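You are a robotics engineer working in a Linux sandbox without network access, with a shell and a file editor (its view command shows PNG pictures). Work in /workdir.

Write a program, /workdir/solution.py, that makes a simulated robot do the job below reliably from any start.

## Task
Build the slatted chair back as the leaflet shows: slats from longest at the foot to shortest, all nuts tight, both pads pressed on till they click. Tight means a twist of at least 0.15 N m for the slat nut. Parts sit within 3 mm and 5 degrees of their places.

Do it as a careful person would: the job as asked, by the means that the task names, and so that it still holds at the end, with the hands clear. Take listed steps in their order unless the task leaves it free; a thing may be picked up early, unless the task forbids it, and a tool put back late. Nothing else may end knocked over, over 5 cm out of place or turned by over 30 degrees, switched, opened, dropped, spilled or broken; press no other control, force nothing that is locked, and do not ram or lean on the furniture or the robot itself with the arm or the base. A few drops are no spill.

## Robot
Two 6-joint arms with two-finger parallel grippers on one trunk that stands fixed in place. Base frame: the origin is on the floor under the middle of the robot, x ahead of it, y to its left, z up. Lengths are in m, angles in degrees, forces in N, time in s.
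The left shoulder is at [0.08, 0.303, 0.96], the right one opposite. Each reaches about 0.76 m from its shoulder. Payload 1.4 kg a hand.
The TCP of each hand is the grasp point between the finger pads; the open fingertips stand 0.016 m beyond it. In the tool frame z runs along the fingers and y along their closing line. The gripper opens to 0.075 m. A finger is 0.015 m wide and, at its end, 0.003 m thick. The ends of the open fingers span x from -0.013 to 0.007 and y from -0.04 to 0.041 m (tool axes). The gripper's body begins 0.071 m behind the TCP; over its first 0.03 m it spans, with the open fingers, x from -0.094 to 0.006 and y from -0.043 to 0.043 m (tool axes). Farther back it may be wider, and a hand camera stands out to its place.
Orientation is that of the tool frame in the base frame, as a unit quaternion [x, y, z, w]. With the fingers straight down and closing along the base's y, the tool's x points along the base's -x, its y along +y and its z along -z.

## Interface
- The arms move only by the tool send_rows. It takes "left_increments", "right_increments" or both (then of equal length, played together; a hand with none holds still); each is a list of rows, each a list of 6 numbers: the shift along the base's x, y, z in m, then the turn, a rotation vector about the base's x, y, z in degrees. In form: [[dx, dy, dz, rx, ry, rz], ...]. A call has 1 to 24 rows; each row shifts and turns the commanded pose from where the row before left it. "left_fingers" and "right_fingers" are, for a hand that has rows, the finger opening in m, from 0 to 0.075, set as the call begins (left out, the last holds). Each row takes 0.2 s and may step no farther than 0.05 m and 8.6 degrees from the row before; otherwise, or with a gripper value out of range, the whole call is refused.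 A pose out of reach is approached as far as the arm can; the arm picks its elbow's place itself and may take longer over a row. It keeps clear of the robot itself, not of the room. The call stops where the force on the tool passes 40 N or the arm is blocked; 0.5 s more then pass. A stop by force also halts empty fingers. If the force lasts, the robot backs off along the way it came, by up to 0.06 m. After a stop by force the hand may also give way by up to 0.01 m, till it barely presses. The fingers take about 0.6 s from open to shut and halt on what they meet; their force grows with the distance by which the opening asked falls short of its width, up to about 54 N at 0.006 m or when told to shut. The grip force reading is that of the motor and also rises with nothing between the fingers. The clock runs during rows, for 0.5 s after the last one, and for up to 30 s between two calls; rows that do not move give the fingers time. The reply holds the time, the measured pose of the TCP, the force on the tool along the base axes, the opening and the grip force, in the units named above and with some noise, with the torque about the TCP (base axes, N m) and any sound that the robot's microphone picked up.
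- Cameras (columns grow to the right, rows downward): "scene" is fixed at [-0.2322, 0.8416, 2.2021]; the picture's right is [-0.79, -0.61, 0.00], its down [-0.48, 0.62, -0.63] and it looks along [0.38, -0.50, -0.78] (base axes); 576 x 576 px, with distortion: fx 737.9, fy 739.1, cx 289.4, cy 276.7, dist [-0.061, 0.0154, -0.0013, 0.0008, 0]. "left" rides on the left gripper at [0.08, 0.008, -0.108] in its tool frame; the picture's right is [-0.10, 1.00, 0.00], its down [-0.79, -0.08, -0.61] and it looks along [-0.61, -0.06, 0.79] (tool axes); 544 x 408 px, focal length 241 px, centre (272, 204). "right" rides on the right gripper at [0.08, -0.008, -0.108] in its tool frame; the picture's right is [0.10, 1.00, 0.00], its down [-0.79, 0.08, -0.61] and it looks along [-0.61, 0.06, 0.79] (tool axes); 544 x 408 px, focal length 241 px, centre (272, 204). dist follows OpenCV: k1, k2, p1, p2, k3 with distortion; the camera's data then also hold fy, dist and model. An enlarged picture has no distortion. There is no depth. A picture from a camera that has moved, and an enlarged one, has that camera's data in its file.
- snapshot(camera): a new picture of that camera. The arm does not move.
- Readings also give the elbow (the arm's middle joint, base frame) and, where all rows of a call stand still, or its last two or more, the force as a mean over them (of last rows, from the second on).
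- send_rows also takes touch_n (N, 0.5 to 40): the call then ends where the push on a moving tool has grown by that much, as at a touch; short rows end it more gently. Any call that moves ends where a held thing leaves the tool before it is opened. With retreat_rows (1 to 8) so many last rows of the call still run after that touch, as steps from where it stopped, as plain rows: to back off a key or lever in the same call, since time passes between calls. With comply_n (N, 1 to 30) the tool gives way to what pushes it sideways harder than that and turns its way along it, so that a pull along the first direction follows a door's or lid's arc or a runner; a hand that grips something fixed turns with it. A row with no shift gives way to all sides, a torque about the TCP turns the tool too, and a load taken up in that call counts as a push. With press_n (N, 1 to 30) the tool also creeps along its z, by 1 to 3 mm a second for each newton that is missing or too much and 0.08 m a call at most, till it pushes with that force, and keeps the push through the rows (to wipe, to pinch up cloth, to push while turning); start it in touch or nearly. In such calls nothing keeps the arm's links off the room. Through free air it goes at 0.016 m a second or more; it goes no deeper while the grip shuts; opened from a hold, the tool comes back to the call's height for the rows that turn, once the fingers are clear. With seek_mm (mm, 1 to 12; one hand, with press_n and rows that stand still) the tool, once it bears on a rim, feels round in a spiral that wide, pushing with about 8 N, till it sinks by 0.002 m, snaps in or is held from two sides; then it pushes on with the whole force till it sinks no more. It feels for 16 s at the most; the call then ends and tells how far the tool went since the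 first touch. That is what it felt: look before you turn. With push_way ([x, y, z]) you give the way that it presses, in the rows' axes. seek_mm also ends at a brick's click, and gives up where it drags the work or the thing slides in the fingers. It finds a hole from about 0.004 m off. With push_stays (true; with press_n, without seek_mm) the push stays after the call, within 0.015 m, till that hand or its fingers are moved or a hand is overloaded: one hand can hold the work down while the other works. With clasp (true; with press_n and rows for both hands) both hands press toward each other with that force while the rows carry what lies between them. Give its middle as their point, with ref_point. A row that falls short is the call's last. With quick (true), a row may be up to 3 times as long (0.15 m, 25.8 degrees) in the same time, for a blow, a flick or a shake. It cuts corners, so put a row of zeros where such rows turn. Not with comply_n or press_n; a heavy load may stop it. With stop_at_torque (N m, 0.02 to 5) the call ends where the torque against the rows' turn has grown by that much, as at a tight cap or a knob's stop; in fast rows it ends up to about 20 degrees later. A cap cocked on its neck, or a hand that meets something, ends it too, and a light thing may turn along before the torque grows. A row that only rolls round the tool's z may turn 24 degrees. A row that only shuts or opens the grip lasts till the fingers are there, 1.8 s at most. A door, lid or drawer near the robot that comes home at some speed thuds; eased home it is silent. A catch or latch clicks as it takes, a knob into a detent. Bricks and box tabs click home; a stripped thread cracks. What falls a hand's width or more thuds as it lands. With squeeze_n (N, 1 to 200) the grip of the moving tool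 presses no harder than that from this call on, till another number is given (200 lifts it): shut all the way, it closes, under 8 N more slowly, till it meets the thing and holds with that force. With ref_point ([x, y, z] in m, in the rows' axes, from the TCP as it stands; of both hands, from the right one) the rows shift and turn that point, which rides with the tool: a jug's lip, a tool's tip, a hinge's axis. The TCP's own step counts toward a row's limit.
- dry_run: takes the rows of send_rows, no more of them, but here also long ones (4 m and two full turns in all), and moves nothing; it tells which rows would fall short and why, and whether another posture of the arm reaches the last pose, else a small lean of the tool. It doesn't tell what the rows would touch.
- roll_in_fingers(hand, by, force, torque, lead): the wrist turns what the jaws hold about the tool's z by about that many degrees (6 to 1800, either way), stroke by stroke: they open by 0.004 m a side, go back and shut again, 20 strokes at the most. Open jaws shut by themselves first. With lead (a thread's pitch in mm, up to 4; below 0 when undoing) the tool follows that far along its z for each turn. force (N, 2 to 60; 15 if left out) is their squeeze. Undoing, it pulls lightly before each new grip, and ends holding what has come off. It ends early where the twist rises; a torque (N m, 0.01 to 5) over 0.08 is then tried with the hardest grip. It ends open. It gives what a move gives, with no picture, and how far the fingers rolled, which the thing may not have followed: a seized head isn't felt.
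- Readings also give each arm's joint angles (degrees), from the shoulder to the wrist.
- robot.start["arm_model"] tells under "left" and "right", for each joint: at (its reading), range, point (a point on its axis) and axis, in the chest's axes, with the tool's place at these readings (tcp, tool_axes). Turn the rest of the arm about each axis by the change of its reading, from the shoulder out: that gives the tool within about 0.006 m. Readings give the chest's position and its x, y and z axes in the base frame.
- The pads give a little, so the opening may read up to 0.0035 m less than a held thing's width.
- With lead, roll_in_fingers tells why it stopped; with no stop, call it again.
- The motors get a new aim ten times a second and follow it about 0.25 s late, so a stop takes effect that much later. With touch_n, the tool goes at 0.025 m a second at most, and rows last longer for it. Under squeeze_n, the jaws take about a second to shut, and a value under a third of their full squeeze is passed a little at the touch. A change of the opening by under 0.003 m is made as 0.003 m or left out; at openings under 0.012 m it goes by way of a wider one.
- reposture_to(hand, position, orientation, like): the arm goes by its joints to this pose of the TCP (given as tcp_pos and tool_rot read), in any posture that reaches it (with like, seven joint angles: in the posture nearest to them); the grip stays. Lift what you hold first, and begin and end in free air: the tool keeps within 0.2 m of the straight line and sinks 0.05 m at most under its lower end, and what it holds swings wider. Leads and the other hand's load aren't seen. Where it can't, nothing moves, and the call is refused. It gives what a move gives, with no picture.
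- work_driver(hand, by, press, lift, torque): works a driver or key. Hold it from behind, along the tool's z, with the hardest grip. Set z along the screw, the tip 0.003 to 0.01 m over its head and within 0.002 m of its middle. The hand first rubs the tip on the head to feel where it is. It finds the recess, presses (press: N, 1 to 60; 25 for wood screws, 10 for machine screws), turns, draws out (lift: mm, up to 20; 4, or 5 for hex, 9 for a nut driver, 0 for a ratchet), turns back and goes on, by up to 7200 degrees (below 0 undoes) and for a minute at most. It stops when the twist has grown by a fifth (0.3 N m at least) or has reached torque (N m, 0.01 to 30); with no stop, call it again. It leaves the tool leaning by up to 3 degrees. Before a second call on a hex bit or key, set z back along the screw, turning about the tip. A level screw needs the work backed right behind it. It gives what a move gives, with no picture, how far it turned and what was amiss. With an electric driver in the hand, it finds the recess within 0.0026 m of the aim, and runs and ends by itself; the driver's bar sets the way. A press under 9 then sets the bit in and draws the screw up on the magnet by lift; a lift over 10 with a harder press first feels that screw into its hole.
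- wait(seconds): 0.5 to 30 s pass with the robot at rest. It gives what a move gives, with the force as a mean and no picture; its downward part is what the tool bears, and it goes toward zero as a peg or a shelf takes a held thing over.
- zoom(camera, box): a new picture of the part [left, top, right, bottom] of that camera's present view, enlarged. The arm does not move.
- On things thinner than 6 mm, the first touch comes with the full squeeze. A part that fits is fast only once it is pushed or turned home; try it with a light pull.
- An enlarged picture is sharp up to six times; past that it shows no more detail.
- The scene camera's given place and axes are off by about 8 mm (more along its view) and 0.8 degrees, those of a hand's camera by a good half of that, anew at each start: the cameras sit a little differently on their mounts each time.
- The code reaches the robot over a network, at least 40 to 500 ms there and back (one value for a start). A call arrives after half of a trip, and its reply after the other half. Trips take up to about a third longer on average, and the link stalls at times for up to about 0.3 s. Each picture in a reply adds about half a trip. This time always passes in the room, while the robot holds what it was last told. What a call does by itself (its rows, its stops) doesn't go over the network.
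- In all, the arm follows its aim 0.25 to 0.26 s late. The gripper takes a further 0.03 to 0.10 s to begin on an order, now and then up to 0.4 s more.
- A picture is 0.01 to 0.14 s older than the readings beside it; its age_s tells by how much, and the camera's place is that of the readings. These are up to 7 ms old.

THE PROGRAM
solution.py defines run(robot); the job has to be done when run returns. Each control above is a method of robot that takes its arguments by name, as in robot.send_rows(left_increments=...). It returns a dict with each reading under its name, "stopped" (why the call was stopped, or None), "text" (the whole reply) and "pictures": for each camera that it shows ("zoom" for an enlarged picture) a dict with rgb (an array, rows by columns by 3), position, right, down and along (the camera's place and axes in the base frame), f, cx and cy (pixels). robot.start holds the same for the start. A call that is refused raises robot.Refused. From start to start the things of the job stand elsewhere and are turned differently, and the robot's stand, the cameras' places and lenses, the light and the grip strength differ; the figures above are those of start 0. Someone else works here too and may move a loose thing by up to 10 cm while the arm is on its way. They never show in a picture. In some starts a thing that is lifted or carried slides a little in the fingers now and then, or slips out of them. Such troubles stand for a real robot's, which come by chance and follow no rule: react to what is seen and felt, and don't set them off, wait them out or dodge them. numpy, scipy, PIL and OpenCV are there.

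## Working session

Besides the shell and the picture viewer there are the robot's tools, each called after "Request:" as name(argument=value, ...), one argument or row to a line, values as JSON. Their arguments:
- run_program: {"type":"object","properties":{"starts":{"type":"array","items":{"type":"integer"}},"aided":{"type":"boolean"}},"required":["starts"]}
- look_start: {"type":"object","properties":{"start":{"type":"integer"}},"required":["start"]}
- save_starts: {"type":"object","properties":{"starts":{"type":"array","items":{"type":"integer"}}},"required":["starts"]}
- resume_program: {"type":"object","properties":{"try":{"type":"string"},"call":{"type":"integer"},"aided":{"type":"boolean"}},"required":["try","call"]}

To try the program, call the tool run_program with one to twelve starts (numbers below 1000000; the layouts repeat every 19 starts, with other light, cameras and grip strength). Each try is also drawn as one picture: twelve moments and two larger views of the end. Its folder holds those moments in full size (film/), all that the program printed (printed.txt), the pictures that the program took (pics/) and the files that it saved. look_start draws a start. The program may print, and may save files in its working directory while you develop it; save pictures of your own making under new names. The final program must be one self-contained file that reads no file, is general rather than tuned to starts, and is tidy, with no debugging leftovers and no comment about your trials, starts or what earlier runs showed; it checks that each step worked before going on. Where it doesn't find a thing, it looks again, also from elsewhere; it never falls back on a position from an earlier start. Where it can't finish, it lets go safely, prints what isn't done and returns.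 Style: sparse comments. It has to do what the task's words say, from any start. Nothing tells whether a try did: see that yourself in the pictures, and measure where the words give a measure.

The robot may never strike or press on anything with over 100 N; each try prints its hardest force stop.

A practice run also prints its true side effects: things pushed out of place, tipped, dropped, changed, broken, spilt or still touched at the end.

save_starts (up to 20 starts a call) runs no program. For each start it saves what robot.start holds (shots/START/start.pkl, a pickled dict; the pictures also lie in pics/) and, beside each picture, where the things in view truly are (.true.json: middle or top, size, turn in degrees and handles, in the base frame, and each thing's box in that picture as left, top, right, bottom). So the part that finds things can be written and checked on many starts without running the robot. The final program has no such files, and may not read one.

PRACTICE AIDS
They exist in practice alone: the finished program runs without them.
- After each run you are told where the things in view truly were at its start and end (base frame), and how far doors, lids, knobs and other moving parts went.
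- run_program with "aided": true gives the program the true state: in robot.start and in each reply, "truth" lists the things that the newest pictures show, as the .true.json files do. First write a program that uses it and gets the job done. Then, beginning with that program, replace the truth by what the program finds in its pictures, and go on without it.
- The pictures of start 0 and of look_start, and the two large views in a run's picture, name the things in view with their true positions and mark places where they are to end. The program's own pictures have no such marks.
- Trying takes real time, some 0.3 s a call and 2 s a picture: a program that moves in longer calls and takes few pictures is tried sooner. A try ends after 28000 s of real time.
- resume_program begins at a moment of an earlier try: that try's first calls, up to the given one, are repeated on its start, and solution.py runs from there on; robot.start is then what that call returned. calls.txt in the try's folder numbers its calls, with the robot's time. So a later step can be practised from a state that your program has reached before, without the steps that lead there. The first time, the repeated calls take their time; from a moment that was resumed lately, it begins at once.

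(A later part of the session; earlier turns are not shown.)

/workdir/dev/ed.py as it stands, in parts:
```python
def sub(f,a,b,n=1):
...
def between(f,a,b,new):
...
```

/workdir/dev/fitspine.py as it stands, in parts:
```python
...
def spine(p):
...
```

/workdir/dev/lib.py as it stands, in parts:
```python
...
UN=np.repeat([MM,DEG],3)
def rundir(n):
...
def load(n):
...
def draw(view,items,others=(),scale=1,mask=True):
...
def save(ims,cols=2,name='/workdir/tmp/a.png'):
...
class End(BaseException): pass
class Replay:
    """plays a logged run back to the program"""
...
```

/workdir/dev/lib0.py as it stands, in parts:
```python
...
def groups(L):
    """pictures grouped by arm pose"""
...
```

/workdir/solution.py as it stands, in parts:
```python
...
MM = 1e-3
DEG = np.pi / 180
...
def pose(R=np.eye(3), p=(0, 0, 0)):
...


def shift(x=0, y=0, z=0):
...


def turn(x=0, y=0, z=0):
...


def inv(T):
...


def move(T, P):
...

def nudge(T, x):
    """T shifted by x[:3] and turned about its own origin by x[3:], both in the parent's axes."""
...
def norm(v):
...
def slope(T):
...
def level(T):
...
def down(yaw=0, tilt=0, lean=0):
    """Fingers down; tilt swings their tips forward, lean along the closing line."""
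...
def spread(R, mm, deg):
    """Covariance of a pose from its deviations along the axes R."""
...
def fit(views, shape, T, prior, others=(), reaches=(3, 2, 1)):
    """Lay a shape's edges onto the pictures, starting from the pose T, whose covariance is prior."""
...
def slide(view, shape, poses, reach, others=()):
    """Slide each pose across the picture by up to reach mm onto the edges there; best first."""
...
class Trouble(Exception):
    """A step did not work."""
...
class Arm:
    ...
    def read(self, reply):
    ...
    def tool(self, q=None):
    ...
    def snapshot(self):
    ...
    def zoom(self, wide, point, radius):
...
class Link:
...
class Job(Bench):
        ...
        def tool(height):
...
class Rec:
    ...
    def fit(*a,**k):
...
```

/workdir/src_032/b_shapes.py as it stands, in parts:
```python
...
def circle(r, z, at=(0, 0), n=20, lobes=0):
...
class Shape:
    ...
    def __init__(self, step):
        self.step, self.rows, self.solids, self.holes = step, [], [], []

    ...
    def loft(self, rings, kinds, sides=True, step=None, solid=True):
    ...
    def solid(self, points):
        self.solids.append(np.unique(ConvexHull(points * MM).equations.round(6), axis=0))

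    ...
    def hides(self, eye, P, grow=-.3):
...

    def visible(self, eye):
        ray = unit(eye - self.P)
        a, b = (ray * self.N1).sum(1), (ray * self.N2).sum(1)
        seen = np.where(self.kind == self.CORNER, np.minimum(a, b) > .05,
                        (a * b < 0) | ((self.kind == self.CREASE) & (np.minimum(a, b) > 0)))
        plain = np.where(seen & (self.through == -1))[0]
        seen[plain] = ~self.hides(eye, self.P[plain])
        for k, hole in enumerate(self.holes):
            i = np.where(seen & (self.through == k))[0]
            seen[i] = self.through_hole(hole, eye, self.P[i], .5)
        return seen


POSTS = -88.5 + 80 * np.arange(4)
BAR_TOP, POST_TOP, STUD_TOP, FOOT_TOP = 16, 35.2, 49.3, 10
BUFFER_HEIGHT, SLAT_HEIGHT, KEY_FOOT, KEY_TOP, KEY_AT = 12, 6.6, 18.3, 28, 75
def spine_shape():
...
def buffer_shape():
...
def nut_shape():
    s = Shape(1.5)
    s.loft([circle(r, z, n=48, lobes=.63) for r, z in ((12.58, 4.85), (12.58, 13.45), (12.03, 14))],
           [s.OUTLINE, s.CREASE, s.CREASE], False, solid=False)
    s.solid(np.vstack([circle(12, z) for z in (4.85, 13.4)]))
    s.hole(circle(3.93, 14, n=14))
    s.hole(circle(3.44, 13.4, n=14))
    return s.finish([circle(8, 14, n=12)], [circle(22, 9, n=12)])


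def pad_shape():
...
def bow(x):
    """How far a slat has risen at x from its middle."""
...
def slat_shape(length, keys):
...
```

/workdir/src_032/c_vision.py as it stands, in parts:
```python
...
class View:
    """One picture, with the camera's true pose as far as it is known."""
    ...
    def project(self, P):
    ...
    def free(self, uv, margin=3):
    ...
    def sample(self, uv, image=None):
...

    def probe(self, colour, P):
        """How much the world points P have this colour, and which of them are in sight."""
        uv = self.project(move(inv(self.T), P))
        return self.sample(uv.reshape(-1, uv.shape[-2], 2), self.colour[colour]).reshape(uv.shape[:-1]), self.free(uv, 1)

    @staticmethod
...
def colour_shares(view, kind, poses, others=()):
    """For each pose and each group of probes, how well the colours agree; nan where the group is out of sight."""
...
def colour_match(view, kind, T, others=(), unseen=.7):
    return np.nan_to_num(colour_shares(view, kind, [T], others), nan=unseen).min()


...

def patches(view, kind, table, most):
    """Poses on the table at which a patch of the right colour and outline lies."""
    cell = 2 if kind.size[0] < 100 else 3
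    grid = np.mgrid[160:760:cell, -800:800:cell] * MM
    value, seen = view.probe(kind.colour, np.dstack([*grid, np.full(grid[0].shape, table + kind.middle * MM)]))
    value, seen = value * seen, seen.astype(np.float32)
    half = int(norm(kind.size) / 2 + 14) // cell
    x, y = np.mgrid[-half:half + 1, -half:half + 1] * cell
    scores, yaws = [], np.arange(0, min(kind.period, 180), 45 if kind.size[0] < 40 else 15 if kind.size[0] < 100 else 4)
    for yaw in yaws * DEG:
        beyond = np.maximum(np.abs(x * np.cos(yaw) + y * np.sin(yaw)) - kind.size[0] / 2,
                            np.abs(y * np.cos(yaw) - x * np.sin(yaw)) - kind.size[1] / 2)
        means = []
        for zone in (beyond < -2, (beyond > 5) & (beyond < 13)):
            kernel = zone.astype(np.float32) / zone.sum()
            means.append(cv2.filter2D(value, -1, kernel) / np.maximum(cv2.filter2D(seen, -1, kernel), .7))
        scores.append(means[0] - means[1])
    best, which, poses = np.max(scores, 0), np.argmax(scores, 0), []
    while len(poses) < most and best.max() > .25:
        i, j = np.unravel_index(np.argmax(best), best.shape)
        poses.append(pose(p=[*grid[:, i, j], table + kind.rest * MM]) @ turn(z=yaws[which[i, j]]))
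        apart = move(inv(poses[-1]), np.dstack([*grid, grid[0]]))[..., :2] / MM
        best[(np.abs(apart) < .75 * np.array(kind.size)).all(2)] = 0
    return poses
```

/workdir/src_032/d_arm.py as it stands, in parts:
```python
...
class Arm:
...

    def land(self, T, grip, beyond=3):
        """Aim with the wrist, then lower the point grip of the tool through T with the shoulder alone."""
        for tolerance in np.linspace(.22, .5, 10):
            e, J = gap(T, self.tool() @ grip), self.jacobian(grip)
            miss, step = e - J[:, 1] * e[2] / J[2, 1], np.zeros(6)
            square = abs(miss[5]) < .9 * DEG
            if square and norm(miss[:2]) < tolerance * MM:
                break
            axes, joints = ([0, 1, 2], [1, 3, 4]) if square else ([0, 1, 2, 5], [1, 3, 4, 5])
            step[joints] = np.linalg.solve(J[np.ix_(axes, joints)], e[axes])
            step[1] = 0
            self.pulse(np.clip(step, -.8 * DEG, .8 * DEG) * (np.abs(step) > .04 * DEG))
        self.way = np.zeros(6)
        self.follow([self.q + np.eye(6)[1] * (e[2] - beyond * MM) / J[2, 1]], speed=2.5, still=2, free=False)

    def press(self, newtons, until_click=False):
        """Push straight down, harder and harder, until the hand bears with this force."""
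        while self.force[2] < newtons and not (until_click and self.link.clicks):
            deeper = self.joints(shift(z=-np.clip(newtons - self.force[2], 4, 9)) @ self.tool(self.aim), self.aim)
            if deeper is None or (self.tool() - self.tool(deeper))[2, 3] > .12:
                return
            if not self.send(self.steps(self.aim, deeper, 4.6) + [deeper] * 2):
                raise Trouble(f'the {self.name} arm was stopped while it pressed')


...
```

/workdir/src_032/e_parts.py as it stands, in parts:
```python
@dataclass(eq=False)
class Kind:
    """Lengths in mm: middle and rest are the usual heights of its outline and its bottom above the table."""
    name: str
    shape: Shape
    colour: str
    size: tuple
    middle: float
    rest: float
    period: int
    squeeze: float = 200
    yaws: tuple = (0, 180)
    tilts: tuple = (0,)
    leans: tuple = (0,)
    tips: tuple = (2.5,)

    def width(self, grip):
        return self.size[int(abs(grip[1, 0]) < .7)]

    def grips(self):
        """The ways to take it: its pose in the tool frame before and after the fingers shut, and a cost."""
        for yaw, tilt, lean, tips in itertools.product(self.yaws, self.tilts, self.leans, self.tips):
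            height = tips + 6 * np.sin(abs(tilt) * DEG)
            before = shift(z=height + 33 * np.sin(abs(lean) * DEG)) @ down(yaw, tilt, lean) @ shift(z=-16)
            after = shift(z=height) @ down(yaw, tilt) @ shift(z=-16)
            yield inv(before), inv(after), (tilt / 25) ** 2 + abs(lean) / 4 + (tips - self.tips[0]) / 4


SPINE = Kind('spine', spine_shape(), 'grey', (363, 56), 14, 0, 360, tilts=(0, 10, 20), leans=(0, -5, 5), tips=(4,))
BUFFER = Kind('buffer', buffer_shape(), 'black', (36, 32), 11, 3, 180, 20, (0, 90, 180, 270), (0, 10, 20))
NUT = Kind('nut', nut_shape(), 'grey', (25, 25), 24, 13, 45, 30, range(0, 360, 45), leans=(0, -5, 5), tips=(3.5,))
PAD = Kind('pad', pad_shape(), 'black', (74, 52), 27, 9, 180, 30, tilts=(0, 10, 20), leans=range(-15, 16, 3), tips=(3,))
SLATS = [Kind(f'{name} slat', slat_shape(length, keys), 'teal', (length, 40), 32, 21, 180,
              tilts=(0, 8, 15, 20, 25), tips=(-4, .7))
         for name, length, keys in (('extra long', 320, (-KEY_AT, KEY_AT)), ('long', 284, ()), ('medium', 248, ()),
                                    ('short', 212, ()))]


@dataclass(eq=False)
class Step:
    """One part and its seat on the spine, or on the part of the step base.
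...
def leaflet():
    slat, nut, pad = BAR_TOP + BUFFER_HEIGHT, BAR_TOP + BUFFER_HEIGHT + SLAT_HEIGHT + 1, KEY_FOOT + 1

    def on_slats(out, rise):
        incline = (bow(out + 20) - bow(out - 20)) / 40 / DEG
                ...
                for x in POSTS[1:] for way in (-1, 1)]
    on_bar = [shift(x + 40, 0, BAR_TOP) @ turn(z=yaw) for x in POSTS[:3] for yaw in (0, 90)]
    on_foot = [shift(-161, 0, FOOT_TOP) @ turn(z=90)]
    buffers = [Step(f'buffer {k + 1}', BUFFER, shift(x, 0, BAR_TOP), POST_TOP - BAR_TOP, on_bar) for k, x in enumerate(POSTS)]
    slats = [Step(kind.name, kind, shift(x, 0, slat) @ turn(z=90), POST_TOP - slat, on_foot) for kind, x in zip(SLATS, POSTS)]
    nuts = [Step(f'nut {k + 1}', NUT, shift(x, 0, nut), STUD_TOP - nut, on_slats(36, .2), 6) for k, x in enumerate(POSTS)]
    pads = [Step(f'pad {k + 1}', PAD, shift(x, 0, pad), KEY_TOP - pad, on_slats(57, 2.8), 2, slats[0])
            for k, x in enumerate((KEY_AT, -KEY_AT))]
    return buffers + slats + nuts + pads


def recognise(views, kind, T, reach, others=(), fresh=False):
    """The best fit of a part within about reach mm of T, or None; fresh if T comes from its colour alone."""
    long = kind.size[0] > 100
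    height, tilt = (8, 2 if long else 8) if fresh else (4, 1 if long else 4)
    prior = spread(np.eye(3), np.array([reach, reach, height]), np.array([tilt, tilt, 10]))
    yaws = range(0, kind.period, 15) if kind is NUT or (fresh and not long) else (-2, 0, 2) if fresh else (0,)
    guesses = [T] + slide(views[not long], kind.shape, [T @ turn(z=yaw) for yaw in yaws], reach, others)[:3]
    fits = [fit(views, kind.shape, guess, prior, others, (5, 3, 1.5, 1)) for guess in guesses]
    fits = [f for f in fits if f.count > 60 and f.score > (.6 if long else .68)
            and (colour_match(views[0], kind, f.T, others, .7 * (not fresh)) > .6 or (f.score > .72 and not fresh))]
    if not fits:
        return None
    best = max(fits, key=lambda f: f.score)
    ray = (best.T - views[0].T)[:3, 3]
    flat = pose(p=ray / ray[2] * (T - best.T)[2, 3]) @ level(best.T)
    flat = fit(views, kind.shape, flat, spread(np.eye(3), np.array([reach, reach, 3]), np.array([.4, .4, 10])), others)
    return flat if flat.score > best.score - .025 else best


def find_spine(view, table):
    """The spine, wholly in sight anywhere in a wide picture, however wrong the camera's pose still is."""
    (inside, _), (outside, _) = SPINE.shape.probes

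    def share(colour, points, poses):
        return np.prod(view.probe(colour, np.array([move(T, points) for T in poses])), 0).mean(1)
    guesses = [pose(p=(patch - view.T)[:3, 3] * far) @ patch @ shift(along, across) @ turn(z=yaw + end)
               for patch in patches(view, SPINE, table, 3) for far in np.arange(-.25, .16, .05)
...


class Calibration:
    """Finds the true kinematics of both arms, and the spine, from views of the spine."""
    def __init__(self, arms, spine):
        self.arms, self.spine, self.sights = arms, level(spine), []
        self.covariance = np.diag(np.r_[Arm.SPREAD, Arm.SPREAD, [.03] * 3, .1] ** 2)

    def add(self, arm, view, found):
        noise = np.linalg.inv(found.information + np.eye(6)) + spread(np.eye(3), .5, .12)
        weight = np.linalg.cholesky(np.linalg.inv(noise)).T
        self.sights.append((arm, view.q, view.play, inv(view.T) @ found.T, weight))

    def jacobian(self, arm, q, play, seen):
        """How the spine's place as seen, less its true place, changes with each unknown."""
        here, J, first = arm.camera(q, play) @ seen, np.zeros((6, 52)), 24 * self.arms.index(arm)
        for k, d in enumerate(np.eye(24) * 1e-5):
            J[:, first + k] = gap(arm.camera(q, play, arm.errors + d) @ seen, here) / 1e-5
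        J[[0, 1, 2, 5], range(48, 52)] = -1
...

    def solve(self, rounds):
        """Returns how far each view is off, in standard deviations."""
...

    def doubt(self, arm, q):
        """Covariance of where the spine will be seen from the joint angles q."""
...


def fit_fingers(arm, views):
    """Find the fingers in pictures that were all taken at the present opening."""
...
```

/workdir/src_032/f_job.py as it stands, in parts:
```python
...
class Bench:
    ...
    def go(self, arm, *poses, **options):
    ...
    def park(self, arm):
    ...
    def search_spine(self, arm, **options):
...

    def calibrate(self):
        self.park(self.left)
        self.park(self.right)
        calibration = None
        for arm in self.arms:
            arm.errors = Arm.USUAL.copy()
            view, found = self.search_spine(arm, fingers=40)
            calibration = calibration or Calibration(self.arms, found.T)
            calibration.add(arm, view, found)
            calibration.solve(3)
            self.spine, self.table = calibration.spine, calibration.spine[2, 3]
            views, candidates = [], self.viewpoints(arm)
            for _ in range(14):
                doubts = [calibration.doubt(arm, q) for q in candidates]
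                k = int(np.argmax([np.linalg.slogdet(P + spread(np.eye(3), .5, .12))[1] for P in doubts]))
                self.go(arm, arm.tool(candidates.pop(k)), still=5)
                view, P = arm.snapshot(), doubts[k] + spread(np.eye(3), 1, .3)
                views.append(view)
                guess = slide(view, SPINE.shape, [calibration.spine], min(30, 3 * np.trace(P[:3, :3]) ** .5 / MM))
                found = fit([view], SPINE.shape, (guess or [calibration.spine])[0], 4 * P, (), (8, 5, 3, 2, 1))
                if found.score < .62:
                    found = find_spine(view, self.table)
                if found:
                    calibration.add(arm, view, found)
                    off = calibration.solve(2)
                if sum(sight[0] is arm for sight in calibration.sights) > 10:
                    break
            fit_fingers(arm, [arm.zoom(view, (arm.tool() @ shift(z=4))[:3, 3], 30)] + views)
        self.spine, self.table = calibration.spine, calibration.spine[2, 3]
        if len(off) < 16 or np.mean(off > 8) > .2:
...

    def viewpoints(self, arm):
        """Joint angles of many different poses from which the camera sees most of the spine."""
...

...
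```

```bash
cd /workdir; cat > /tmp/e.py <<'EOF'
exec(open('/workdir/dev/ed.py').read())
sub('src/e_parts.py','''    def add(self, arm, view, found):
        noise = np.linalg.inv(found.information + np.eye(6)) + spread(np.eye(3), .5, .12)
        weight = np.linalg.cholesky(np.linalg.inv(noise)).T
        self.sights.append((arm, view.q, view.play, inv(view.T) @ found.T, weight))
''','''    def add(self, arm, view, found):
        """Take in one view, unless it is at odds with all that is known so far."""
        sight = arm, view.q, view.play, inv(view.T) @ found.T
        noise = np.linalg.inv(found.information + np.eye(6)) + spread(np.eye(3), .5, .12)
        e, J = self.jacobian(*sight)
        if e @ np.linalg.solve(J @ self.covariance @ J.T + noise, e) < 15 ** 2:
            self.sights.append((*sight, np.linalg.cholesky(np.linalg.inv(noise)).T))
            for _ in range(3):
                self.solve()
''')
between('src/e_parts.py','    def solve(self, rounds):','    def doubt(self, arm, q):','''    def solve(self):
        prior = np.r_[Arm.SPREAD, Arm.SPREAD, [1] * 4] ** -2.
        pull = prior * np.r_[np.ravel([Arm.USUAL - arm.errors for arm in self.arms]), np.zeros(4)]
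        terms = [(weight @ e, weight @ J) for *sight, weight in self.sights for e, J in [self.jacobian(*sight)]]
        self.misfits = np.zeros(len(terms))
        for scale in (64, 64, 32, 16, 8, 6, 4, 4):
            trust = 1 / (1 + (self.misfits / scale) ** 4)
            self.covariance = np.linalg.inv(np.diag(prior) + sum(t * J.T @ J for t, (_, J) in zip(trust, terms)))
            step = self.covariance @ (pull - sum(t * J.T @ e for t, (e, J) in zip(trust, terms)))
            self.misfits = np.array([norm(e + J @ step) for e, J in terms])
        for k, arm in enumerate(self.arms):
            arm.errors = arm.errors + step[24 * k:24 * k + 24]
        self.spine = nudge(self.spine, np.r_[step[48:51], 0, 0, step[51]])

    def count(self, arm):
        """How many of this arm's views agree."""
        return sum(sight[0] is arm and misfit < 8 for sight, misfit in zip(self.sights, self.misfits))

''')
sub('src/e_parts.py','self.arms, self.spine, self.sights = arms, level(spine), []','self.arms, self.spine, self.sights, self.misfits = arms, level(spine), [], []')
between('src/f_job.py','    def calibrate(self):','    def viewpoints(self, arm):','''    def calibrate(self):
        self.park(self.left)
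        self.park(self.right)
        calibration = None
        for arm in self.arms:
            arm.errors = Arm.USUAL.copy()
        for arm in self.arms:
            view, found = self.search_spine(arm, fingers=40)
            calibration = calibration or Calibration(self.arms, found.T)
            calibration.add(arm, view, found)
            self.spine, self.table = calibration.spine, calibration.spine[2, 3]
            views, candidates = [], self.viewpoints(arm)
            while candidates and len(views) < 16 and calibration.count(arm) < 11:
                doubts = [calibration.doubt(arm, q) for q in candidates]
                k = int(np.argmax([np.linalg.slogdet(P + spread(np.eye(3), .5, .12))[1] for P in doubts]))
                self.go(arm, arm.tool(candidates.pop(k)), still=5)
                view, P = arm.snapshot(), doubts[k] + spread(np.eye(3), 1, .3)
                views.append(view)
                guess = slide(view, SPINE.shape, [calibration.spine], min(30, 3 * np.trace(P[:3, :3]) ** .5 / MM))
                found = fit([view], SPINE.shape, (guess or [calibration.spine])[0], 4 * P, (), (8, 5, 3, 2, 1))
                if found := found if found.score > .62 else find_spine(view, self.table):
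                    calibration.add(arm, view, found)
            if calibration.count(arm) < 8:
                raise Trouble('the views of the spine do not agree')
            fit_fingers(arm, [arm.zoom(view, (arm.tool() @ shift(z=4))[:3, 3], 30)] + views)
        self.spine, self.table = calibration.spine, calibration.spine[2, 3]
        self.origin = self.spine[:2, 3].copy()

''')
EOF
python3 /tmp/e.py
cat > dev/calnew.py <<'EOF'
"""calnew.py runs: feeds the logged sights of each calibration into the present solver"""
import sys
exec(open('/workdir/dev/lib.py').read())
for run_ in sys.argv[1:]:
    r=Replay(run_,250); G={}; os.chdir('/workdir/tmp'); exec(compile(open(rundir(run_)+'/solution.py').read(),'p','exec'),G); G['print']=lambda *a:0
    a0=G['Calibration'].add; groups={}
    def add(c,arm,view,found): groups.setdefault(c,[]).append((arm.name,view,found,)); return a0(c,arm,view,found)
    G['Calibration'].add=add
    G['Job'].pull_spine=lambda j:(_ for _ in ()).throw(End()); 
    try: G['run'](r)
    except End: pass
    for old,S in groups.items():
        link=Link(Replay(run_)); c=Calibration(link.arms,S[0][2].T); t=time.time()
        for name,v,f in S: c.add(link.arms[name=='right'],v,f)
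        print(run_,len(S),len(c.sights),c.misfits.round().astype(int),c.spine[:3,3]/MM,'%.1fs'%(time.time()-t))
        a=c.arms[1]; print('   base',a.errors[:6]/UN,'j',(a.errors[6:12]/DEG).round(1),'m',(a.errors[12:18]/UN).round(1))
EOF
python3 dev/calnew.py 32_11 32_15 32_18 2>&1 | tail -20 | cut -c1-200
```

```text
32_11 22 2 [0 0] [459.81  66.18 730.7 ] 0.2s
   base [ 0.05  0.06  1.5  -0.46 -0.1  -0.03] j [-0.2  1.   1.3  2.   1.9 -0.6] m [ 0.   0.5 -0.3  0.  -0.1 -0.1]
32_11 22 2 [0 0] [460.09  68.06 730.17] 0.1s
   base [ 0.04  0.38  1.43 -0.56 -0.12 -0.02] j [-0.2  1.1  1.3  1.9  2.  -0.6] m [ 0.2  0.5 -0.3  0.  -0.1 -0.1]
32_11 22 2 [0 0] [459.1   67.63 729.02] 0.1s
   base [ 0.09  0.45  1.6  -0.57 -0.08 -0.02] j [-0.2  1.2  1.4  2.1  1.8 -0.5] m [ 0.2  0.5 -0.3  0.  -0.1 -0.1]
32_15 22 2 [0 0] [399.94  -3.73 740.26] 0.1s
   base [-0.02  0.92 -0.28 -0.09  0.05 -0.08] j [-0.6 -0.3 -0.6 -0.6 -0.6  1.3] m [ 0.3 -0.1  0.1  0.  -0.   0.1]
32_18 22 2 [0 0] [458.44  -3.09 736.68] 0.1s
   base [-0.74  0.54 -2.04 -0.24 -0.21 -0.02] j [ 0.2  0.7  0.5 -0.4  1.4 -0. ] m [ 0.2 -0.8  0.2 -0.1 -0.  -0. ]
```

```bash
cd /workdir; sed -i 's/append((arm.name,view,found,))/append((arm.name,__import__("copy").copy(view),found,))/' dev/calnew.py; python3 dev/calnew.py 32_11 32_15 32_18 2>&1 | tail -20 | cut -c1-200
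```

```text
32_11 22 21 [4 2 2 1 8 2 2 2 1 1 3 4 2 4 4 2 1 1 1 3 2] [437.27  66.99 751.03] 3.1s
   base [-0.84 -0.08 -2.86  0.01 -0.68 -0.05] j [ 0.2  0.9 -1.6  6.2  1.3 -0.3] m [ 6.9  2.1 -8.8 -0.3 -0.1 -0.4]
32_11 22 21 [3 2 4 2 2 3 2 2 3 2 2 4 5 4 3 2 3 2 4 8 3] [439.22  65.28 746.15] 3.1s
   base [-0.91 -3.12  1.48 -0.15 -0.72 -0.11] j [ 0.1  1.9 -1.6  5.4  1.3 -0.4] m [ 5.7  0.9 -7.9 -0.4  0.2 -0.1]
32_11 22 22 [ 3  2  5  2  2  2  2  2  3  1  2  3 12  3  1  2  1  2  3  2  4  3] [435.97  66.12 748.28] 3.4s
   base [-0.3  -4.26  1.32 -0.23 -0.91 -0.1 ] j [-0.   1.7 -1.1  5.1  1.  -0.2] m [ 6.3  3.3 -8.8 -0.2  0.1 -0.2]
32_15 22 22 [2 2 2 2 2 3 1 1 2 3 2 4 2 3 4 1 2 2 2 1 2 2] [387.41   5.23 744.1 ] 3.5s
   base [-0.65 -2.5   0.97 -0.24 -0.37 -0.04] j [ 0.4  0.2  0.1 -1.1 -0.8  3.2] m [ 6.6  3.7 -1.4 -0.3  0.3  0.2]
32_18 22 22 [3 3 6 3 4 2 3 1 3 3 4 3 2 3 5 2 1 3 1 1 3 2] [447.85  -7.86 749.28] 3.5s
   base [ 0.3  -5.51  0.79 -0.12 -1.08 -0.09] j [-0.2  1.  -0.3  0.8  0.6  0.2] m [ 4.5  2.6  1.5 -0.1  0.1 -0.1]
```

```bash
cd /workdir; grep -h "twist\|TROUBLE\|spine change\|=====" runs/031_start4/trace.txt | awk '/===== nut 1/{f=1} f' | head -60 | cut -c1-170
```

```text
 398  585.0 ===== nut 1
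 417  615.5 spine change [ 1.01  1.06 -1.42  0.23 -0.49 -0.34] score 0.79 n 320
 422  621.1 spine change [ 0.27  0.38  0.12  0.04 -0.16  0.09] score 0.78 n 307
 429  628.8 spine change [-1.56  1.34  0.07  0.18  0.09  0.18] score 0.78 n 263
 433  632.7 spine change [ 0.08 -0.52  0.54 -0.37 -0.05  0.12] score 0.79 n 287
 437  636.4 spine change [ 0.5   0.51  0.06  0.27  0.09 -0.12] score 0.79 n 299
 445  644.5 spine change [-0.79 -0.23 -0.44 -0.22 -0.06  0.11] score 0.78 n 278
 449  648.6 spine change [ 1.19 -0.22  0.71  0.14 -0.01 -0.21] score 0.79 n 304
 458  658.4 spine change [-1.01  0.39 -0.35  0.17 -0.02  0.12] score 0.79 n 245
 462  662.1 spine change [-0.05  0.5   0.13  0.07  0.08 -0.05] score 0.78 n 244
 467  676.6 spine change [ 0.82 -0.82 -1.49 -0.15  0.45  0.27] score 0.78 n 176
 471  685.9 twist left True by 225 w 23.4 from [ 0.04 -0.93 -0.73] T 0.03 [-1.4  0.   2. ] [(0.764, -90.0), (0.789, -176.0)]
 475  701.7 twist left True by 225 w 23.4 from [-1.3  -3.2   0.85] T 0.03 [-0.3 -1.1  2.1] [(0.764, -90.0), (0.788, -41.0)]
 479  716.6 twist left True by 225 w 23.4 from [-1.44 -2.72  2.28] T 0.01 [ 0.4 -0.4  1.7] [(0.764, -90.0), (0.787, 94.0)]
 482  724.6 spine change [-0.78 -1.36 -0.24 -0.1   0.11 -0.01] score 0.75 n 152
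 484  731.3 twist left True by 224 w 23.4 from [ 0.19 -1.42  2.1 ] T 0.05 [ 0.5 -1.1  1.1] [(0.764, -90.0), (0.787, -131.0)]
 488  745.9 twist left True by 225 w 23.4 from [-0.38 -3.37  1.32] T -0.01 [ 0.1 -0.8  0.3] [(0.764, -90.0), (0.786, 3.0)]
 492  761.5 twist left True by 225 w 23.4 from [-0.45 -2.86  1.  ] T 0.05 [ 0.  -1.1  1.5] [(0.764, -90.0), (0.786, 138.0)]
 495  769.5 spine change [-0.22 -0.7   0.56 -0.19  0.08 -0.29] score 0.75 n 169
 497  776.0 twist left True by 225 w 23.4 from [-0.16 -1.28  0.22] T 0.07 [ 1.5 -0.2  1.4] [(0.764, -90.0), (0.785, -86.0)]
 501  790.6 twist left True by 224 w 23.4 from [-0.05 -2.71  1.3 ] T 0.04 [1.2 0.7 1.4] [(0.764, -90.0), (0.784, 49.0)]
 505  805.8 twist left True by 225 w 23.4 from [-0.33 -3.35  1.62] T 0.03 [0.4 1.1 0.4] [(0.764, -90.0), (0.784, -177.0)]
 508  813.8 spine change [ 0.77  0.8   0.15 -0.03  0.01 -0.03] score 0.77 n 176
 510  819.5 twist left False by 157 w 24.8 from [-0.35 -3.48  2.28] T -0.31 [ 0.6  1.5 -2.3] [(0.764, -90.0), (0.783, 46.0)]
 511  820.9 twist left True by -1 w 24.8 from [-0.79  7.42  2.5 ] T 0.04 [ 0.85 -0.34 -0.67] [(0.764, -90.0), (0.783, 46.0)]
 512  822.2 twist left True by -1 w 24.8 from [-0.79  7.42  2.5 ] T 0.39 [-0.04 -0.96  0.91] [(0.764, -90.0), (0.783, 46.0)]
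 517  826.4 spine change [-0.58 -0.78  0.9   0.02 -0.23 -0.05] score 0.79 n 200
 517  826.4 ===== nut 2
 534  853.7 spine change [ 2.52 -0.11 -0.48  0.06 -0.05 -0.3 ] score 0.75 n 267
 539  859.5 spine change [-1.53  1.08 -0.1  -0.02  0.07  0.19] score 0.77 n 214
 546  866.9 spine change [ 0.02 -0.01  0.15  0.   -0.02  0.01] score 0.78 n 204
 550  870.6 spine change [-0.39  1.14  0.73  0.26  0.13  0.19] score 0.78 n 177
 553  877.4 spine change [ 0.26 -1.11  0.1  -0.33 -0.54 -0.17] score 0.79 n 246
 557  886.6 twist right True by 213 w 23.4 from [ 1.01 -0.54 -3.11] T 0.03 [0.5 1.  0.7] [(0.764, -90.0), (0.789, 105.0)]
 560  898.4 twist right True by 212 w 24.5 from [ 5.83 -2.33 -1.09] T 0.07 [1.1 1.4 0.6] [(0.764, -90.0), (0.788, -87.0)]
 563  909.8 twist right True by 213 w 24.5 from [ 5.22 -2.25 -0.92] T 0.06 [1.3 0.4 1.6] [(0.764, -90.0), (0.788, 94.0)]
 565  915.0 spine change [-1.98 -1.13 -1.87  0.32  0.04 -0.07] score 0.82 n 189
 567  921.9 twist right True by 214 w 24.1 from [ 7.2  -1.1   2.91] T 0.05 [1.2 0.8 2.3] [(0.764, -90.0), (0.787, -112.0)]
 570  934.5 twist right True by 213 w 23.4 from [ 5.96 -0.99  1.02] T 0.06 [0.7 1.  1.8] [(0.764, -90.0), (0.787, 58.0)]
 573  946.7 twist right True by 213 w 24.8 from [ 4.75 -1.26 -0.3 ] T 0.04 [ 1.1 -0.2  1.4] [(0.764, -90.0), (0.786, -138.0)]
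 575  952.1 spine change [-0.31 -0.1   0.66 -0.31 -0.    0.21] score 0.79 n 218
 577  959.0 twist right True by 213 w 24.1 from [ 4.5  -1.32 -1.43] T 0.03 [1.2 0.1 1.6] [(0.764, -90.0), (0.785, 23.0)]
 580  970.6 twist right True by 213 w 23.4 from [ 3.56 -0.97 -0.6 ] T 0.04 [2.9 2.1 2.1] [(0.764, -90.0), (0.785, -168.0)]
 583  982.5 twist right True by 213 w 24.8 from [ 3.91 -1.49 -0.73] T 0.06 [1.4 0.1 2.1] [(0.764, -90.0), (0.784, -7.0)]
 585  987.9 spine change [ 0.19 -0.66 -0.29  0.16  0.07 -0.16] score 0.80 n 203
 587  994.7 twist right True by 213 w 23.4 from [ 4.11 -0.56 -0.15] T 0.07 [1.9 2.6 1. ] [(0.764, -90.0), (0.784, 150.0)]
 590 1006.2 twist right True by 211 w 24.8 from [ 4.41 -0.79  0.24] T 0.24 [4.  0.3 2. ] [(0.764, -90.0), (0.783, -45.0)]
 593 1016.3 twist right False by 89 w 0.0 from [ 4.45 -0.76  3.11] T 0.01 [-0.8 -0.1  0.5] [(0.764, -93.0), (0.783, -49.0)]
 594 1017.6 twist right True by 3 w 0.0 from [ -9.81 -15.25   8.97] T 0.03 [-1.5  -2.79  0.27] [(0.764, -93.0), (0.783, -49.0)]
 595 1019.0 twist right True by 5 w 0.0 from [ -9.81 -15.25   8.97] T 0.01 [1.16 0.01 2.13] [(0.764, -93.0), (0.783, -49.0)]
 596 1020.4 twist right True by 8 w 0.0 from [ -9.81 -15.25   8.97] T 0.0 [-1.7  -2.43 -0.48] [(0.764, -93.0), (0.783, -49.0)]
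 597 1021.8 twist right True by 11 w 0.0 from [ -9.81 -15.25   8.97] T 0.02 [-1.47 -1.97  0.28] [(0.764, -93.0), (0.783, -49.0)]
 602 1030.5 spine change [-5.32  1.85  1.8  -0.2  -0.15 -3.48] score 0.77 n 314
 606 1037.5 twist right False by 70 w 0.0 from [-1.55  1.22  3.74] T -0.02 [-0.6 -0.3  0.1] [(0.764, -94.0), (0.783, -49.0)]
 607 1038.8 twist right True by 3 w 0.0 from [-5.47  9.57 10.28] T -0.01 [-1.69 -2.81 -0.05] [(0.764, -94.0), (0.783, -49.0)]
 608 1040.2 twist right True by 5 w 0.0 from [-5.47  9.57 10.28] T 0.05 [-1.01 -2.57  0.52] [(0.764, -94.0), (0.783, -49.0)]
 609 1041.6 twist right True by 8 w 0.0 from [-5.47  9.57 10.28] T 0.07 [-1.68 -2.78  0.  ] [(0.764, -94.0), (0.783, -49.0)]
 610 1043.0 twist right True by 11 w 0.0 from [-5.47  9.57 10.28] T 0.03 [-1.67 -3.08 -0.1 ] [(0.764, -94.0), (0.783, -49.0)]
 615 1051.1 spine change [-0.02 -0.43 -0.85  0.34  0.04 -0.35] score 0.79 n 235
 619 1057.6 twist right False by 67 w 0.0 from [-5.32  3.75  2.16] T 0.04 [-1.8 -2.3 -0.1] [(0.764, -94.0), (0.783, -49.0)]
```

```bash
cd /workdir; cat > /tmp/e.py <<'EOF'
exec(open('/workdir/dev/ed.py').read())
# shapes
sub('src/b_shapes.py','self.step, self.rows, self.solids, self.holes = step, [], [], []','self.step, self.rows, self.solids, self.corners, self.holes = step, [], [], [], []')
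sub('src/b_shapes.py','''        self.solids.append(np.unique(''','''        self.corners.append(points * MM)
        self.solids.append(np.unique(''')
sub('src/b_shapes.py','''    def visible(self, eye):
''','''    def lowest(self, T):
        return move(T, self.P)[:, 2].min()

    def visible(self, eye):
''')
sub('src/b_shapes.py','''POSTS = -88.5''','''class Group:
    """Several shapes, each with its pose, seen as one."""

    def __init__(self, members):
        self.members = members
        self.P = np.vstack([move(T, shape.P) for shape, T in members])
        self.D = np.vstack([shape.D @ T[:3, :3].T for shape, T in members])
        self.owner = np.concatenate([np.full(len(shape.P), k) for k, (shape, _) in enumerate(members)])

    def visible(self, eye):
        seen = np.concatenate([shape.visible(move(inv(T), eye)) for shape, T in self.members])
        for k, (shape, T) in enumerate(self.members):
            i = np.where(seen & (self.owner != k))[0]
            seen[i] = ~shape.hides(move(inv(T), eye), move(inv(T), self.P[i]), .5)
        return seen


POSTS = -88.5''')
sub('src/b_shapes.py','''    s.solid(np.vstack([circle(12, z) for z in (4.85, 13.4)]))
''','''    s.loft([circle(13.2, z, n=16)[1::2] for z in (4.85, 13.45)], [s.NONE, s.NONE], solid=False)
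    s.loft([circle(8, z) for z in (0, 4.85)], [s.CREASE, s.NONE])
    s.solid(np.vstack([circle(12, z) for z in (4.85, 13.4)]))
''')
# vision
sub('src/c_vision.py','''    def probe(self, colour, P):
        """How much the world points P have this colour, and which of them are in sight."""
        uv = self.project(move(inv(self.T), P))
        return self.sample(uv.reshape(-1, uv.shape[-2], 2), self.colour[colour]).reshape(uv.shape[:-1]), self.free(uv, 1)
''','''    def probe(self, colour, P, known=()):
        """How much the world points P have this colour, known things aside, and which of them are in sight."""
        uv, image = self.project(move(inv(self.T), P)), self.colour[colour].copy()
        for shape, T in known:
            for corners in shape.corners:
                ahead = move(inv(self.T) @ T, corners)
                ahead[:, 2] = np.maximum(ahead[:, 2], .01)
                cv2.fillConvexPoly(image, cv2.convexHull(self.project(ahead).round().astype(np.int32)), 0)
        return self.sample(uv.reshape(-1, uv.shape[-2], 2), image).reshape(uv.shape[:-1]), self.free(uv, 1)
''')
sub('src/c_vision.py','''    return np.nan_to_num(colour_shares(view, kind, [T], others), nan=unseen).min()
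''','''    shares = np.nan_to_num(colour_shares(view, kind, [T], others)[0], nan=unseen)
    return shares.min() if slope(T) < 15 else shares[0]
''')
sub('src/c_vision.py','def patches(view, kind, table, most):','def patches(view, kind, table, most, known=()):')
sub('src/c_vision.py','np.full(grid[0].shape, table + kind.middle * MM)]))','np.full(grid[0].shape, table + kind.middle * MM)]), known)')
# arm
sub('src/d_arm.py','''    def land(self, T, grip, beyond=3):
        """Aim with the wrist, then lower the point grip of the tool through T with the shoulder alone."""
        for tolerance in np.linspace(.22, .5, 10):''','''    def land(self, T, grip, beyond=3, within=.22):
        """Aim with the wrist, then lower the point grip of the tool through T with the shoulder alone."""
        for tolerance in within + np.linspace(0, .28, 10):''')
sub('src/d_arm.py','''            square = abs(miss[5]) < .9 * DEG
''','''            square = abs(miss[5]) < 4 * within * DEG
''')
sub('src/d_arm.py','''    def press(self, newtons''','''    def settle(self, T, within):
        """Make up for what the last move fell short of the tool pose T."""
        if norm((self.tool() - T)[:3, 3]) > 1.5 * within * MM:
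            self.land(T, np.eye(4), 0, within)

    def press(self, newtons''')
# parts
between('src/e_parts.py','@dataclass(eq=False)\nclass Kind:','@dataclass(eq=False)\nclass Step:','''@dataclass(eq=False)
class Kind:
    """A sort of part; lengths in mm.

    centre is the height at which it is gripped; middle and rest are the usual heights of its outline and its bottom
    above the table. It looks the same when turned by period, and may come to lie at one of its slopes.
    The fingers close along one of its yaws, and their tips stay one of tips above its lowest point.
    """
    name: str
    shape: Shape
    colour: str
    size: tuple
    centre: float
    middle: float
    rest: float
    period: int
    slopes: tuple = ()
    squeeze: float = 200
    yaws: tuple = (0, 180)
    leans: tuple = (0,)
    tips: tuple = (2.5,)

    def width(self, grip):
        return self.size[int(abs(grip[1, 0]) < .7)]

    def tumbled(self, T):
        """The poses about T in which it may lie when it is not flat."""
        ways, spins = ((0, 180), (0,)) if self.size[0] > 100 else (range(0, 360, 30), (0, self.period / 2))
        return [T @ shift(z=self.centre) @ turn(z=way) @ turn(x=angle) @ turn(z=spin) @ shift(z=-self.centre)
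                for angle in self.slopes for way in ways for spin in spins]

    def grips(self, T):
        """The ways to take it at T: a cost, the tool pose, and its pose in the tool frame once the fingers are shut."""
        centred, floor = T @ shift(z=self.centre), self.shape.lowest(T)
        for yaw, lean, tips in itertools.product(self.yaws, self.leans, self.tips):
            across = (T @ turn(z=yaw))[:3, 1]
            rise = np.arcsin(np.clip(across[2], -1, 1)) / DEG
            lean, way = np.clip(rise + lean, -18, 18), np.arctan2(-across[0], across[1]) / DEG
            if abs(lean - rise) > 25:
                continue
            squared = nudge(centred, np.r_[0, 0, 0, turn(z=way)[:3, 0] * (lean - rise) * DEG]) @ shift(z=-self.centre)
            squared[2, 3] += max(0, floor - self.shape.lowest(squared))
            for tilt in TILTS:
                R = down(way, tilt, lean)
                dip = 6 * np.sin(abs(tilt) * DEG) + (self.width(inv(R) @ T) / 2 + 7) * np.sin(abs(lean) * DEG)
                depth = min(self.centre - tips, ((centred[2, 3] - floor) / MM - tips - dip) / -R[2, 2])
                tool = pose(p=centred[:3, 3]) @ R @ shift(z=depth - 16)
                grip = inv(tool) @ squared
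                cost = (tilt ** 2 + (180 - slope(grip)) ** 2) / 1250 + abs(lean - rise) / 6 + abs(lean) / 12
                yield cost + (tips - self.tips[0]) / 4, tool, grip


TILTS = (0, 8, -8, 15, -16, 21, 27)
SPINE = Kind('spine', spine_shape(), 'grey', (363, 56), 8, 14, 0, 360, leans=(0, -5, 5), tips=(4,))
BUFFER = Kind('buffer', buffer_shape(), 'black', (36, 32), 6, 11, 3, 180, (25, 50, 90), 20, (0, 90, 180, 270))
NUT = Kind('nut', nut_shape(), 'grey', (25, 25), 9, 24, 13, 45, (25, 51, 90), 30, range(0, 360, 45), (0, -5, 5), (3.5,))
PAD = Kind('pad', pad_shape(), 'black', (74, 52), 15, 27, 9, 180, (20, 40), 30, leans=range(-15, 16, 3), tips=(3,))
SLATS = [Kind(f'{name} slat', slat_shape(length, keys), 'teal', (length, 40), 3.3, 32, 21, 180, (20, 40), tips=(-4, .7))
         for name, length, keys in (('extra long', 320, (-KEY_AT, KEY_AT)), ('long', 284, ()), ('medium', 248, ()),
                                    ('short', 212, ()))]


''')
between('src/e_parts.py','    def on_slats(out, rise):','    on_bar = ','''    def on_slats(places, out, rise, yaw):
        incline = (bow(out + 20) - bow(out - 20)) / 40 / DEG
        return [shift(x, 0, slat + SLAT_HEIGHT) @ turn(z=90 * way) @ shift(out, 0, rise) @ turn(y=-incline) @ turn(z=yaw)
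                for x in places for way in (-1, 1)]
''')
sub('src/e_parts.py','on_slats(36, .2)','on_slats(POSTS[1:], 36, .2, 0)')
sub('src/e_parts.py','on_slats(57, 2.8), 2, slats[0])','across_slats, 2, slats[0])')
sub('src/e_parts.py','''    buffers = [Step''','''    across_slats = on_slats(POSTS[1:3] + 40, 43, 1, 90)
    buffers = [Step''')
between('src/e_parts.py','def recognise(views','def find_spine','''def recognise(views, kind, T, reach, others=(), fresh=False):
    """The best fit of a part within about reach mm of T, or None; fresh if T comes from its colour alone."""
    long = kind.size[0] > 100

    def best_of(guesses, height, tilt):
        prior = spread(np.eye(3), np.array([reach, reach, height]), np.array([tilt, tilt, 10]))
        fits = [fit(views, kind.shape, guess, prior, others, (5, 3, 1.5, 1)) for guess in guesses]
        return max((f for f in fits if f.count > 60 and f.score > (.6 if long else .68)
                    and (colour_match(views[0], kind, f.T, others, .7 * (not fresh)) > .6 or (f.score > .72 and not fresh))),
                   key=lambda f: f.score, default=None)
    yaws = range(0, kind.period, 15) if kind is NUT or (fresh and not long) else (-2, 0, 2) if fresh else (0,)
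    guesses = [T] + slide(views[not long], kind.shape, [T @ turn(z=yaw) for yaw in yaws], reach, others)[:3]
    best = best_of(guesses, *((8, 2 if long else 8) if fresh else (4, 1 if long else 4)))
    if fresh and not (best and best.score > .8):
        tumbled = best_of(slide(views[not long], kind.shape, kind.tumbled(T), reach, others)[:6], 8, 10)
        if tumbled and tumbled.score > (best.score + .03 if best else .7):
            best = tumbled
    if not best or slope(best.T) > 20:
        return best
    ray = (best.T - views[0].T)[:3, 3]
    flat = pose(p=ray / ray[2] * (T - best.T)[2, 3]) @ level(best.T)
    flat = fit(views, kind.shape, flat, spread(np.eye(3), np.array([reach, reach, 3]), np.array([.4, .4, 10])), others)
    return flat if flat.score > best.score - (.05 if kind is PAD else .025) else best


''')
EOF
python3 /tmp/e.py
cat > dev/t_tilt.py <<'EOF'
exec(open('/workdir/dev/lib.py').read())
import copy
def views_of(run,want):
    r=Replay(run,max(want)+1); G={}; cwd=os.getcwd(); os.chdir('/workdir/tmp'); open('trace.txt','w')
    exec(compile(open(rundir(run)+'/solution.py').read(),'program.py','exec'),G); G['print']=lambda *a:0
    out={}; pic=G['Arm'].picture
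    def picture(a,*x,**k):
        v=pic(a,*x,**k)
        if r.n in want: out[r.n]=(v,G['_G']['job'].table,G['_G']['job'].spine,a.tool())
        return v
    G['Arm'].picture=picture
    try: G['run'](r)
    except End: pass
    os.chdir(cwd)
    def conv(v):
        u=View.__new__(View); u.__dict__.update(vars(v)); return u
    return {n:(conv(v),*rest) for n,(v,*rest) in out.items()}
if __name__=='__main__':
    cases={'32_2':[(NUT,n) for n in(63,66,71,74)],'32_11':[(NUT,n) for n in(188,191,195,198)],'32_15':[(BUFFER,n) for n in(59,62,66,69)]+[(NUT,n) for n in(72,75,79,82)],'32_18':[(NUT,n) for n in(58,61,66,69)]}
    D=[]
    for run,c in cases.items():
        V=views_of(run,[m for k,n in c for m in(n-1,n)])
        D+=[(run,n,k.name,vars(V[n-1][0]),vars(V[n][0]),*V[n][1:]) for k,n in c]
    pickle.dump(D,open('/workdir/tmp/tilt.pkl','wb'))
EOF
time python3 dev/t_tilt.py 2>&1 | tail -5; ls -la tmp/tilt.pkl
```

```text
-rw-r--r-- 1 agent agent 310762659 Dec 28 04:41 tmp/tilt.pkl
real	1m44.948s
user	1m43.892s
sys	0m1.582s
```

```bash
cd /workdir; cat > dev/t_tilt2.py <<'EOF'
exec(open('/workdir/dev/lib.py').read())
def V(d): u=View.__new__(View); u.__dict__.update(d); return u
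K={k.name:k for k in (NUT,BUFFER,PAD)}; ims=[]
for run,n,name,w,z,table,spine,tool in pickle.load(open('/workdir/tmp/tilt.pkl','rb')):
    kind=K[name]; w,z=V(w),V(z); t=time.time()
    P=patches(w,kind,table,8,[(SPINE.shape,spine)]*(kind is NUT))
    d=[norm((T-tool)[:2,3]) for T in P]
    if not P or min(d)>.04: print(run,n,name,'no patch',np.round(d,3)); continue
    T=P[int(np.argmin(d))]; f=recognise([w,z],kind,T,12,(),True)
    print(run,n,name,'rank',np.argmin(d),'col %.2f'%colour_match(w,kind,T,(),0),f and '%.2f n %d slope %.0f way %.0f centre %s low %.1f'%(f.score,f.count,slope(f.T),np.arctan2(f.T[1,2],f.T[0,2])/DEG,(f.T@shift(z=kind.centre))[:3,3]/MM-[0,0,table/MM],(kind.shape.lowest(f.T)-table)/MM),'%.1fs'%(time.time()-t))
    ims.append(draw(z,[(kind.shape,f.T)] if f else [],scale=.6))
save(ims,5)
EOF
python3 dev/t_tilt2.py 2>&1 | tail -25 | cut -c1-160
```

```text
32_2 63 nut rank 2 col 1.00 0.80 n 248 slope 19 way -111 centre [ 492.59 -408.97   14.54] low 3.5 0.2s
32_2 66 nut rank 1 col 0.72 0.79 n 314 slope 20 way -112 centre [ 493.08 -410.27   14.8 ] low 3.6 1.1s
32_2 71 nut rank 1 col 1.00 0.81 n 284 slope 20 way -107 centre [ 491.77 -408.98   14.6 ] low 3.5 0.2s
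32_2 74 nut rank 2 col 1.00 0.79 n 320 slope 20 way -116 centre [ 493.68 -409.86   14.03] low 2.9 1.1s
32_11 188 nut rank 3 col 0.55 None 1.2s
32_11 191 nut rank 2 col 0.30 None 1.3s
32_11 195 nut rank 1 col 0.72 None 1.3s
32_11 198 nut rank 3 col 0.65 None 1.2s
32_15 59 buffer rank 4 col 0.98 0.84 n 456 slope 26 way 174 centre [ 358.18 -311.59   15.88] low 3.3 0.5s
32_15 62 buffer rank 1 col 0.95 0.82 n 548 slope 31 way -178 centre [ 360.02 -311.92   15.68] low 2.1 0.5s
32_15 66 buffer rank 1 col 0.90 0.84 n 548 slope 31 way 180 centre [ 359.54 -311.8    15.43] low 2.1 0.5s
32_15 69 buffer no patch [0.12 0.08 0.09 0.31 0.18 0.31 0.71 0.33]
32_15 72 nut rank 3 col 0.90 0.80 n 302 slope 51 way -88 centre [ 437.74 -463.64   14.28] low 1.5 1.2s
32_15 75 nut rank 1 col 0.39 None 1.3s
32_15 79 nut rank 1 col 1.00 0.81 n 316 slope 51 way -87 centre [ 437.93 -463.45   14.51] low 1.7 1.3s
32_15 82 nut rank 3 col 0.81 0.77 n 304 slope 50 way -89 centre [ 439.58 -464.16   14.15] low 1.5 1.2s
32_18 58 nut rank 2 col 1.00 0.82 n 314 slope 7 way 161 centre [ 495.78 -365.9    20.02] low 10.1 0.3s
32_18 61 nut rank 1 col 1.00 0.83 n 316 slope 7 way 152 centre [ 496.18 -367.67   21.52] low 11.6 0.2s
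32_18 66 nut rank 2 col 1.00 0.82 n 314 slope 7 way 151 centre [ 495.65 -365.31   20.44] low 10.6 0.3s
32_18 69 nut rank 2 col 1.00 0.79 n 320 slope 7 way 152 centre [ 496.37 -366.65   20.52] low 10.6 1.3s
```

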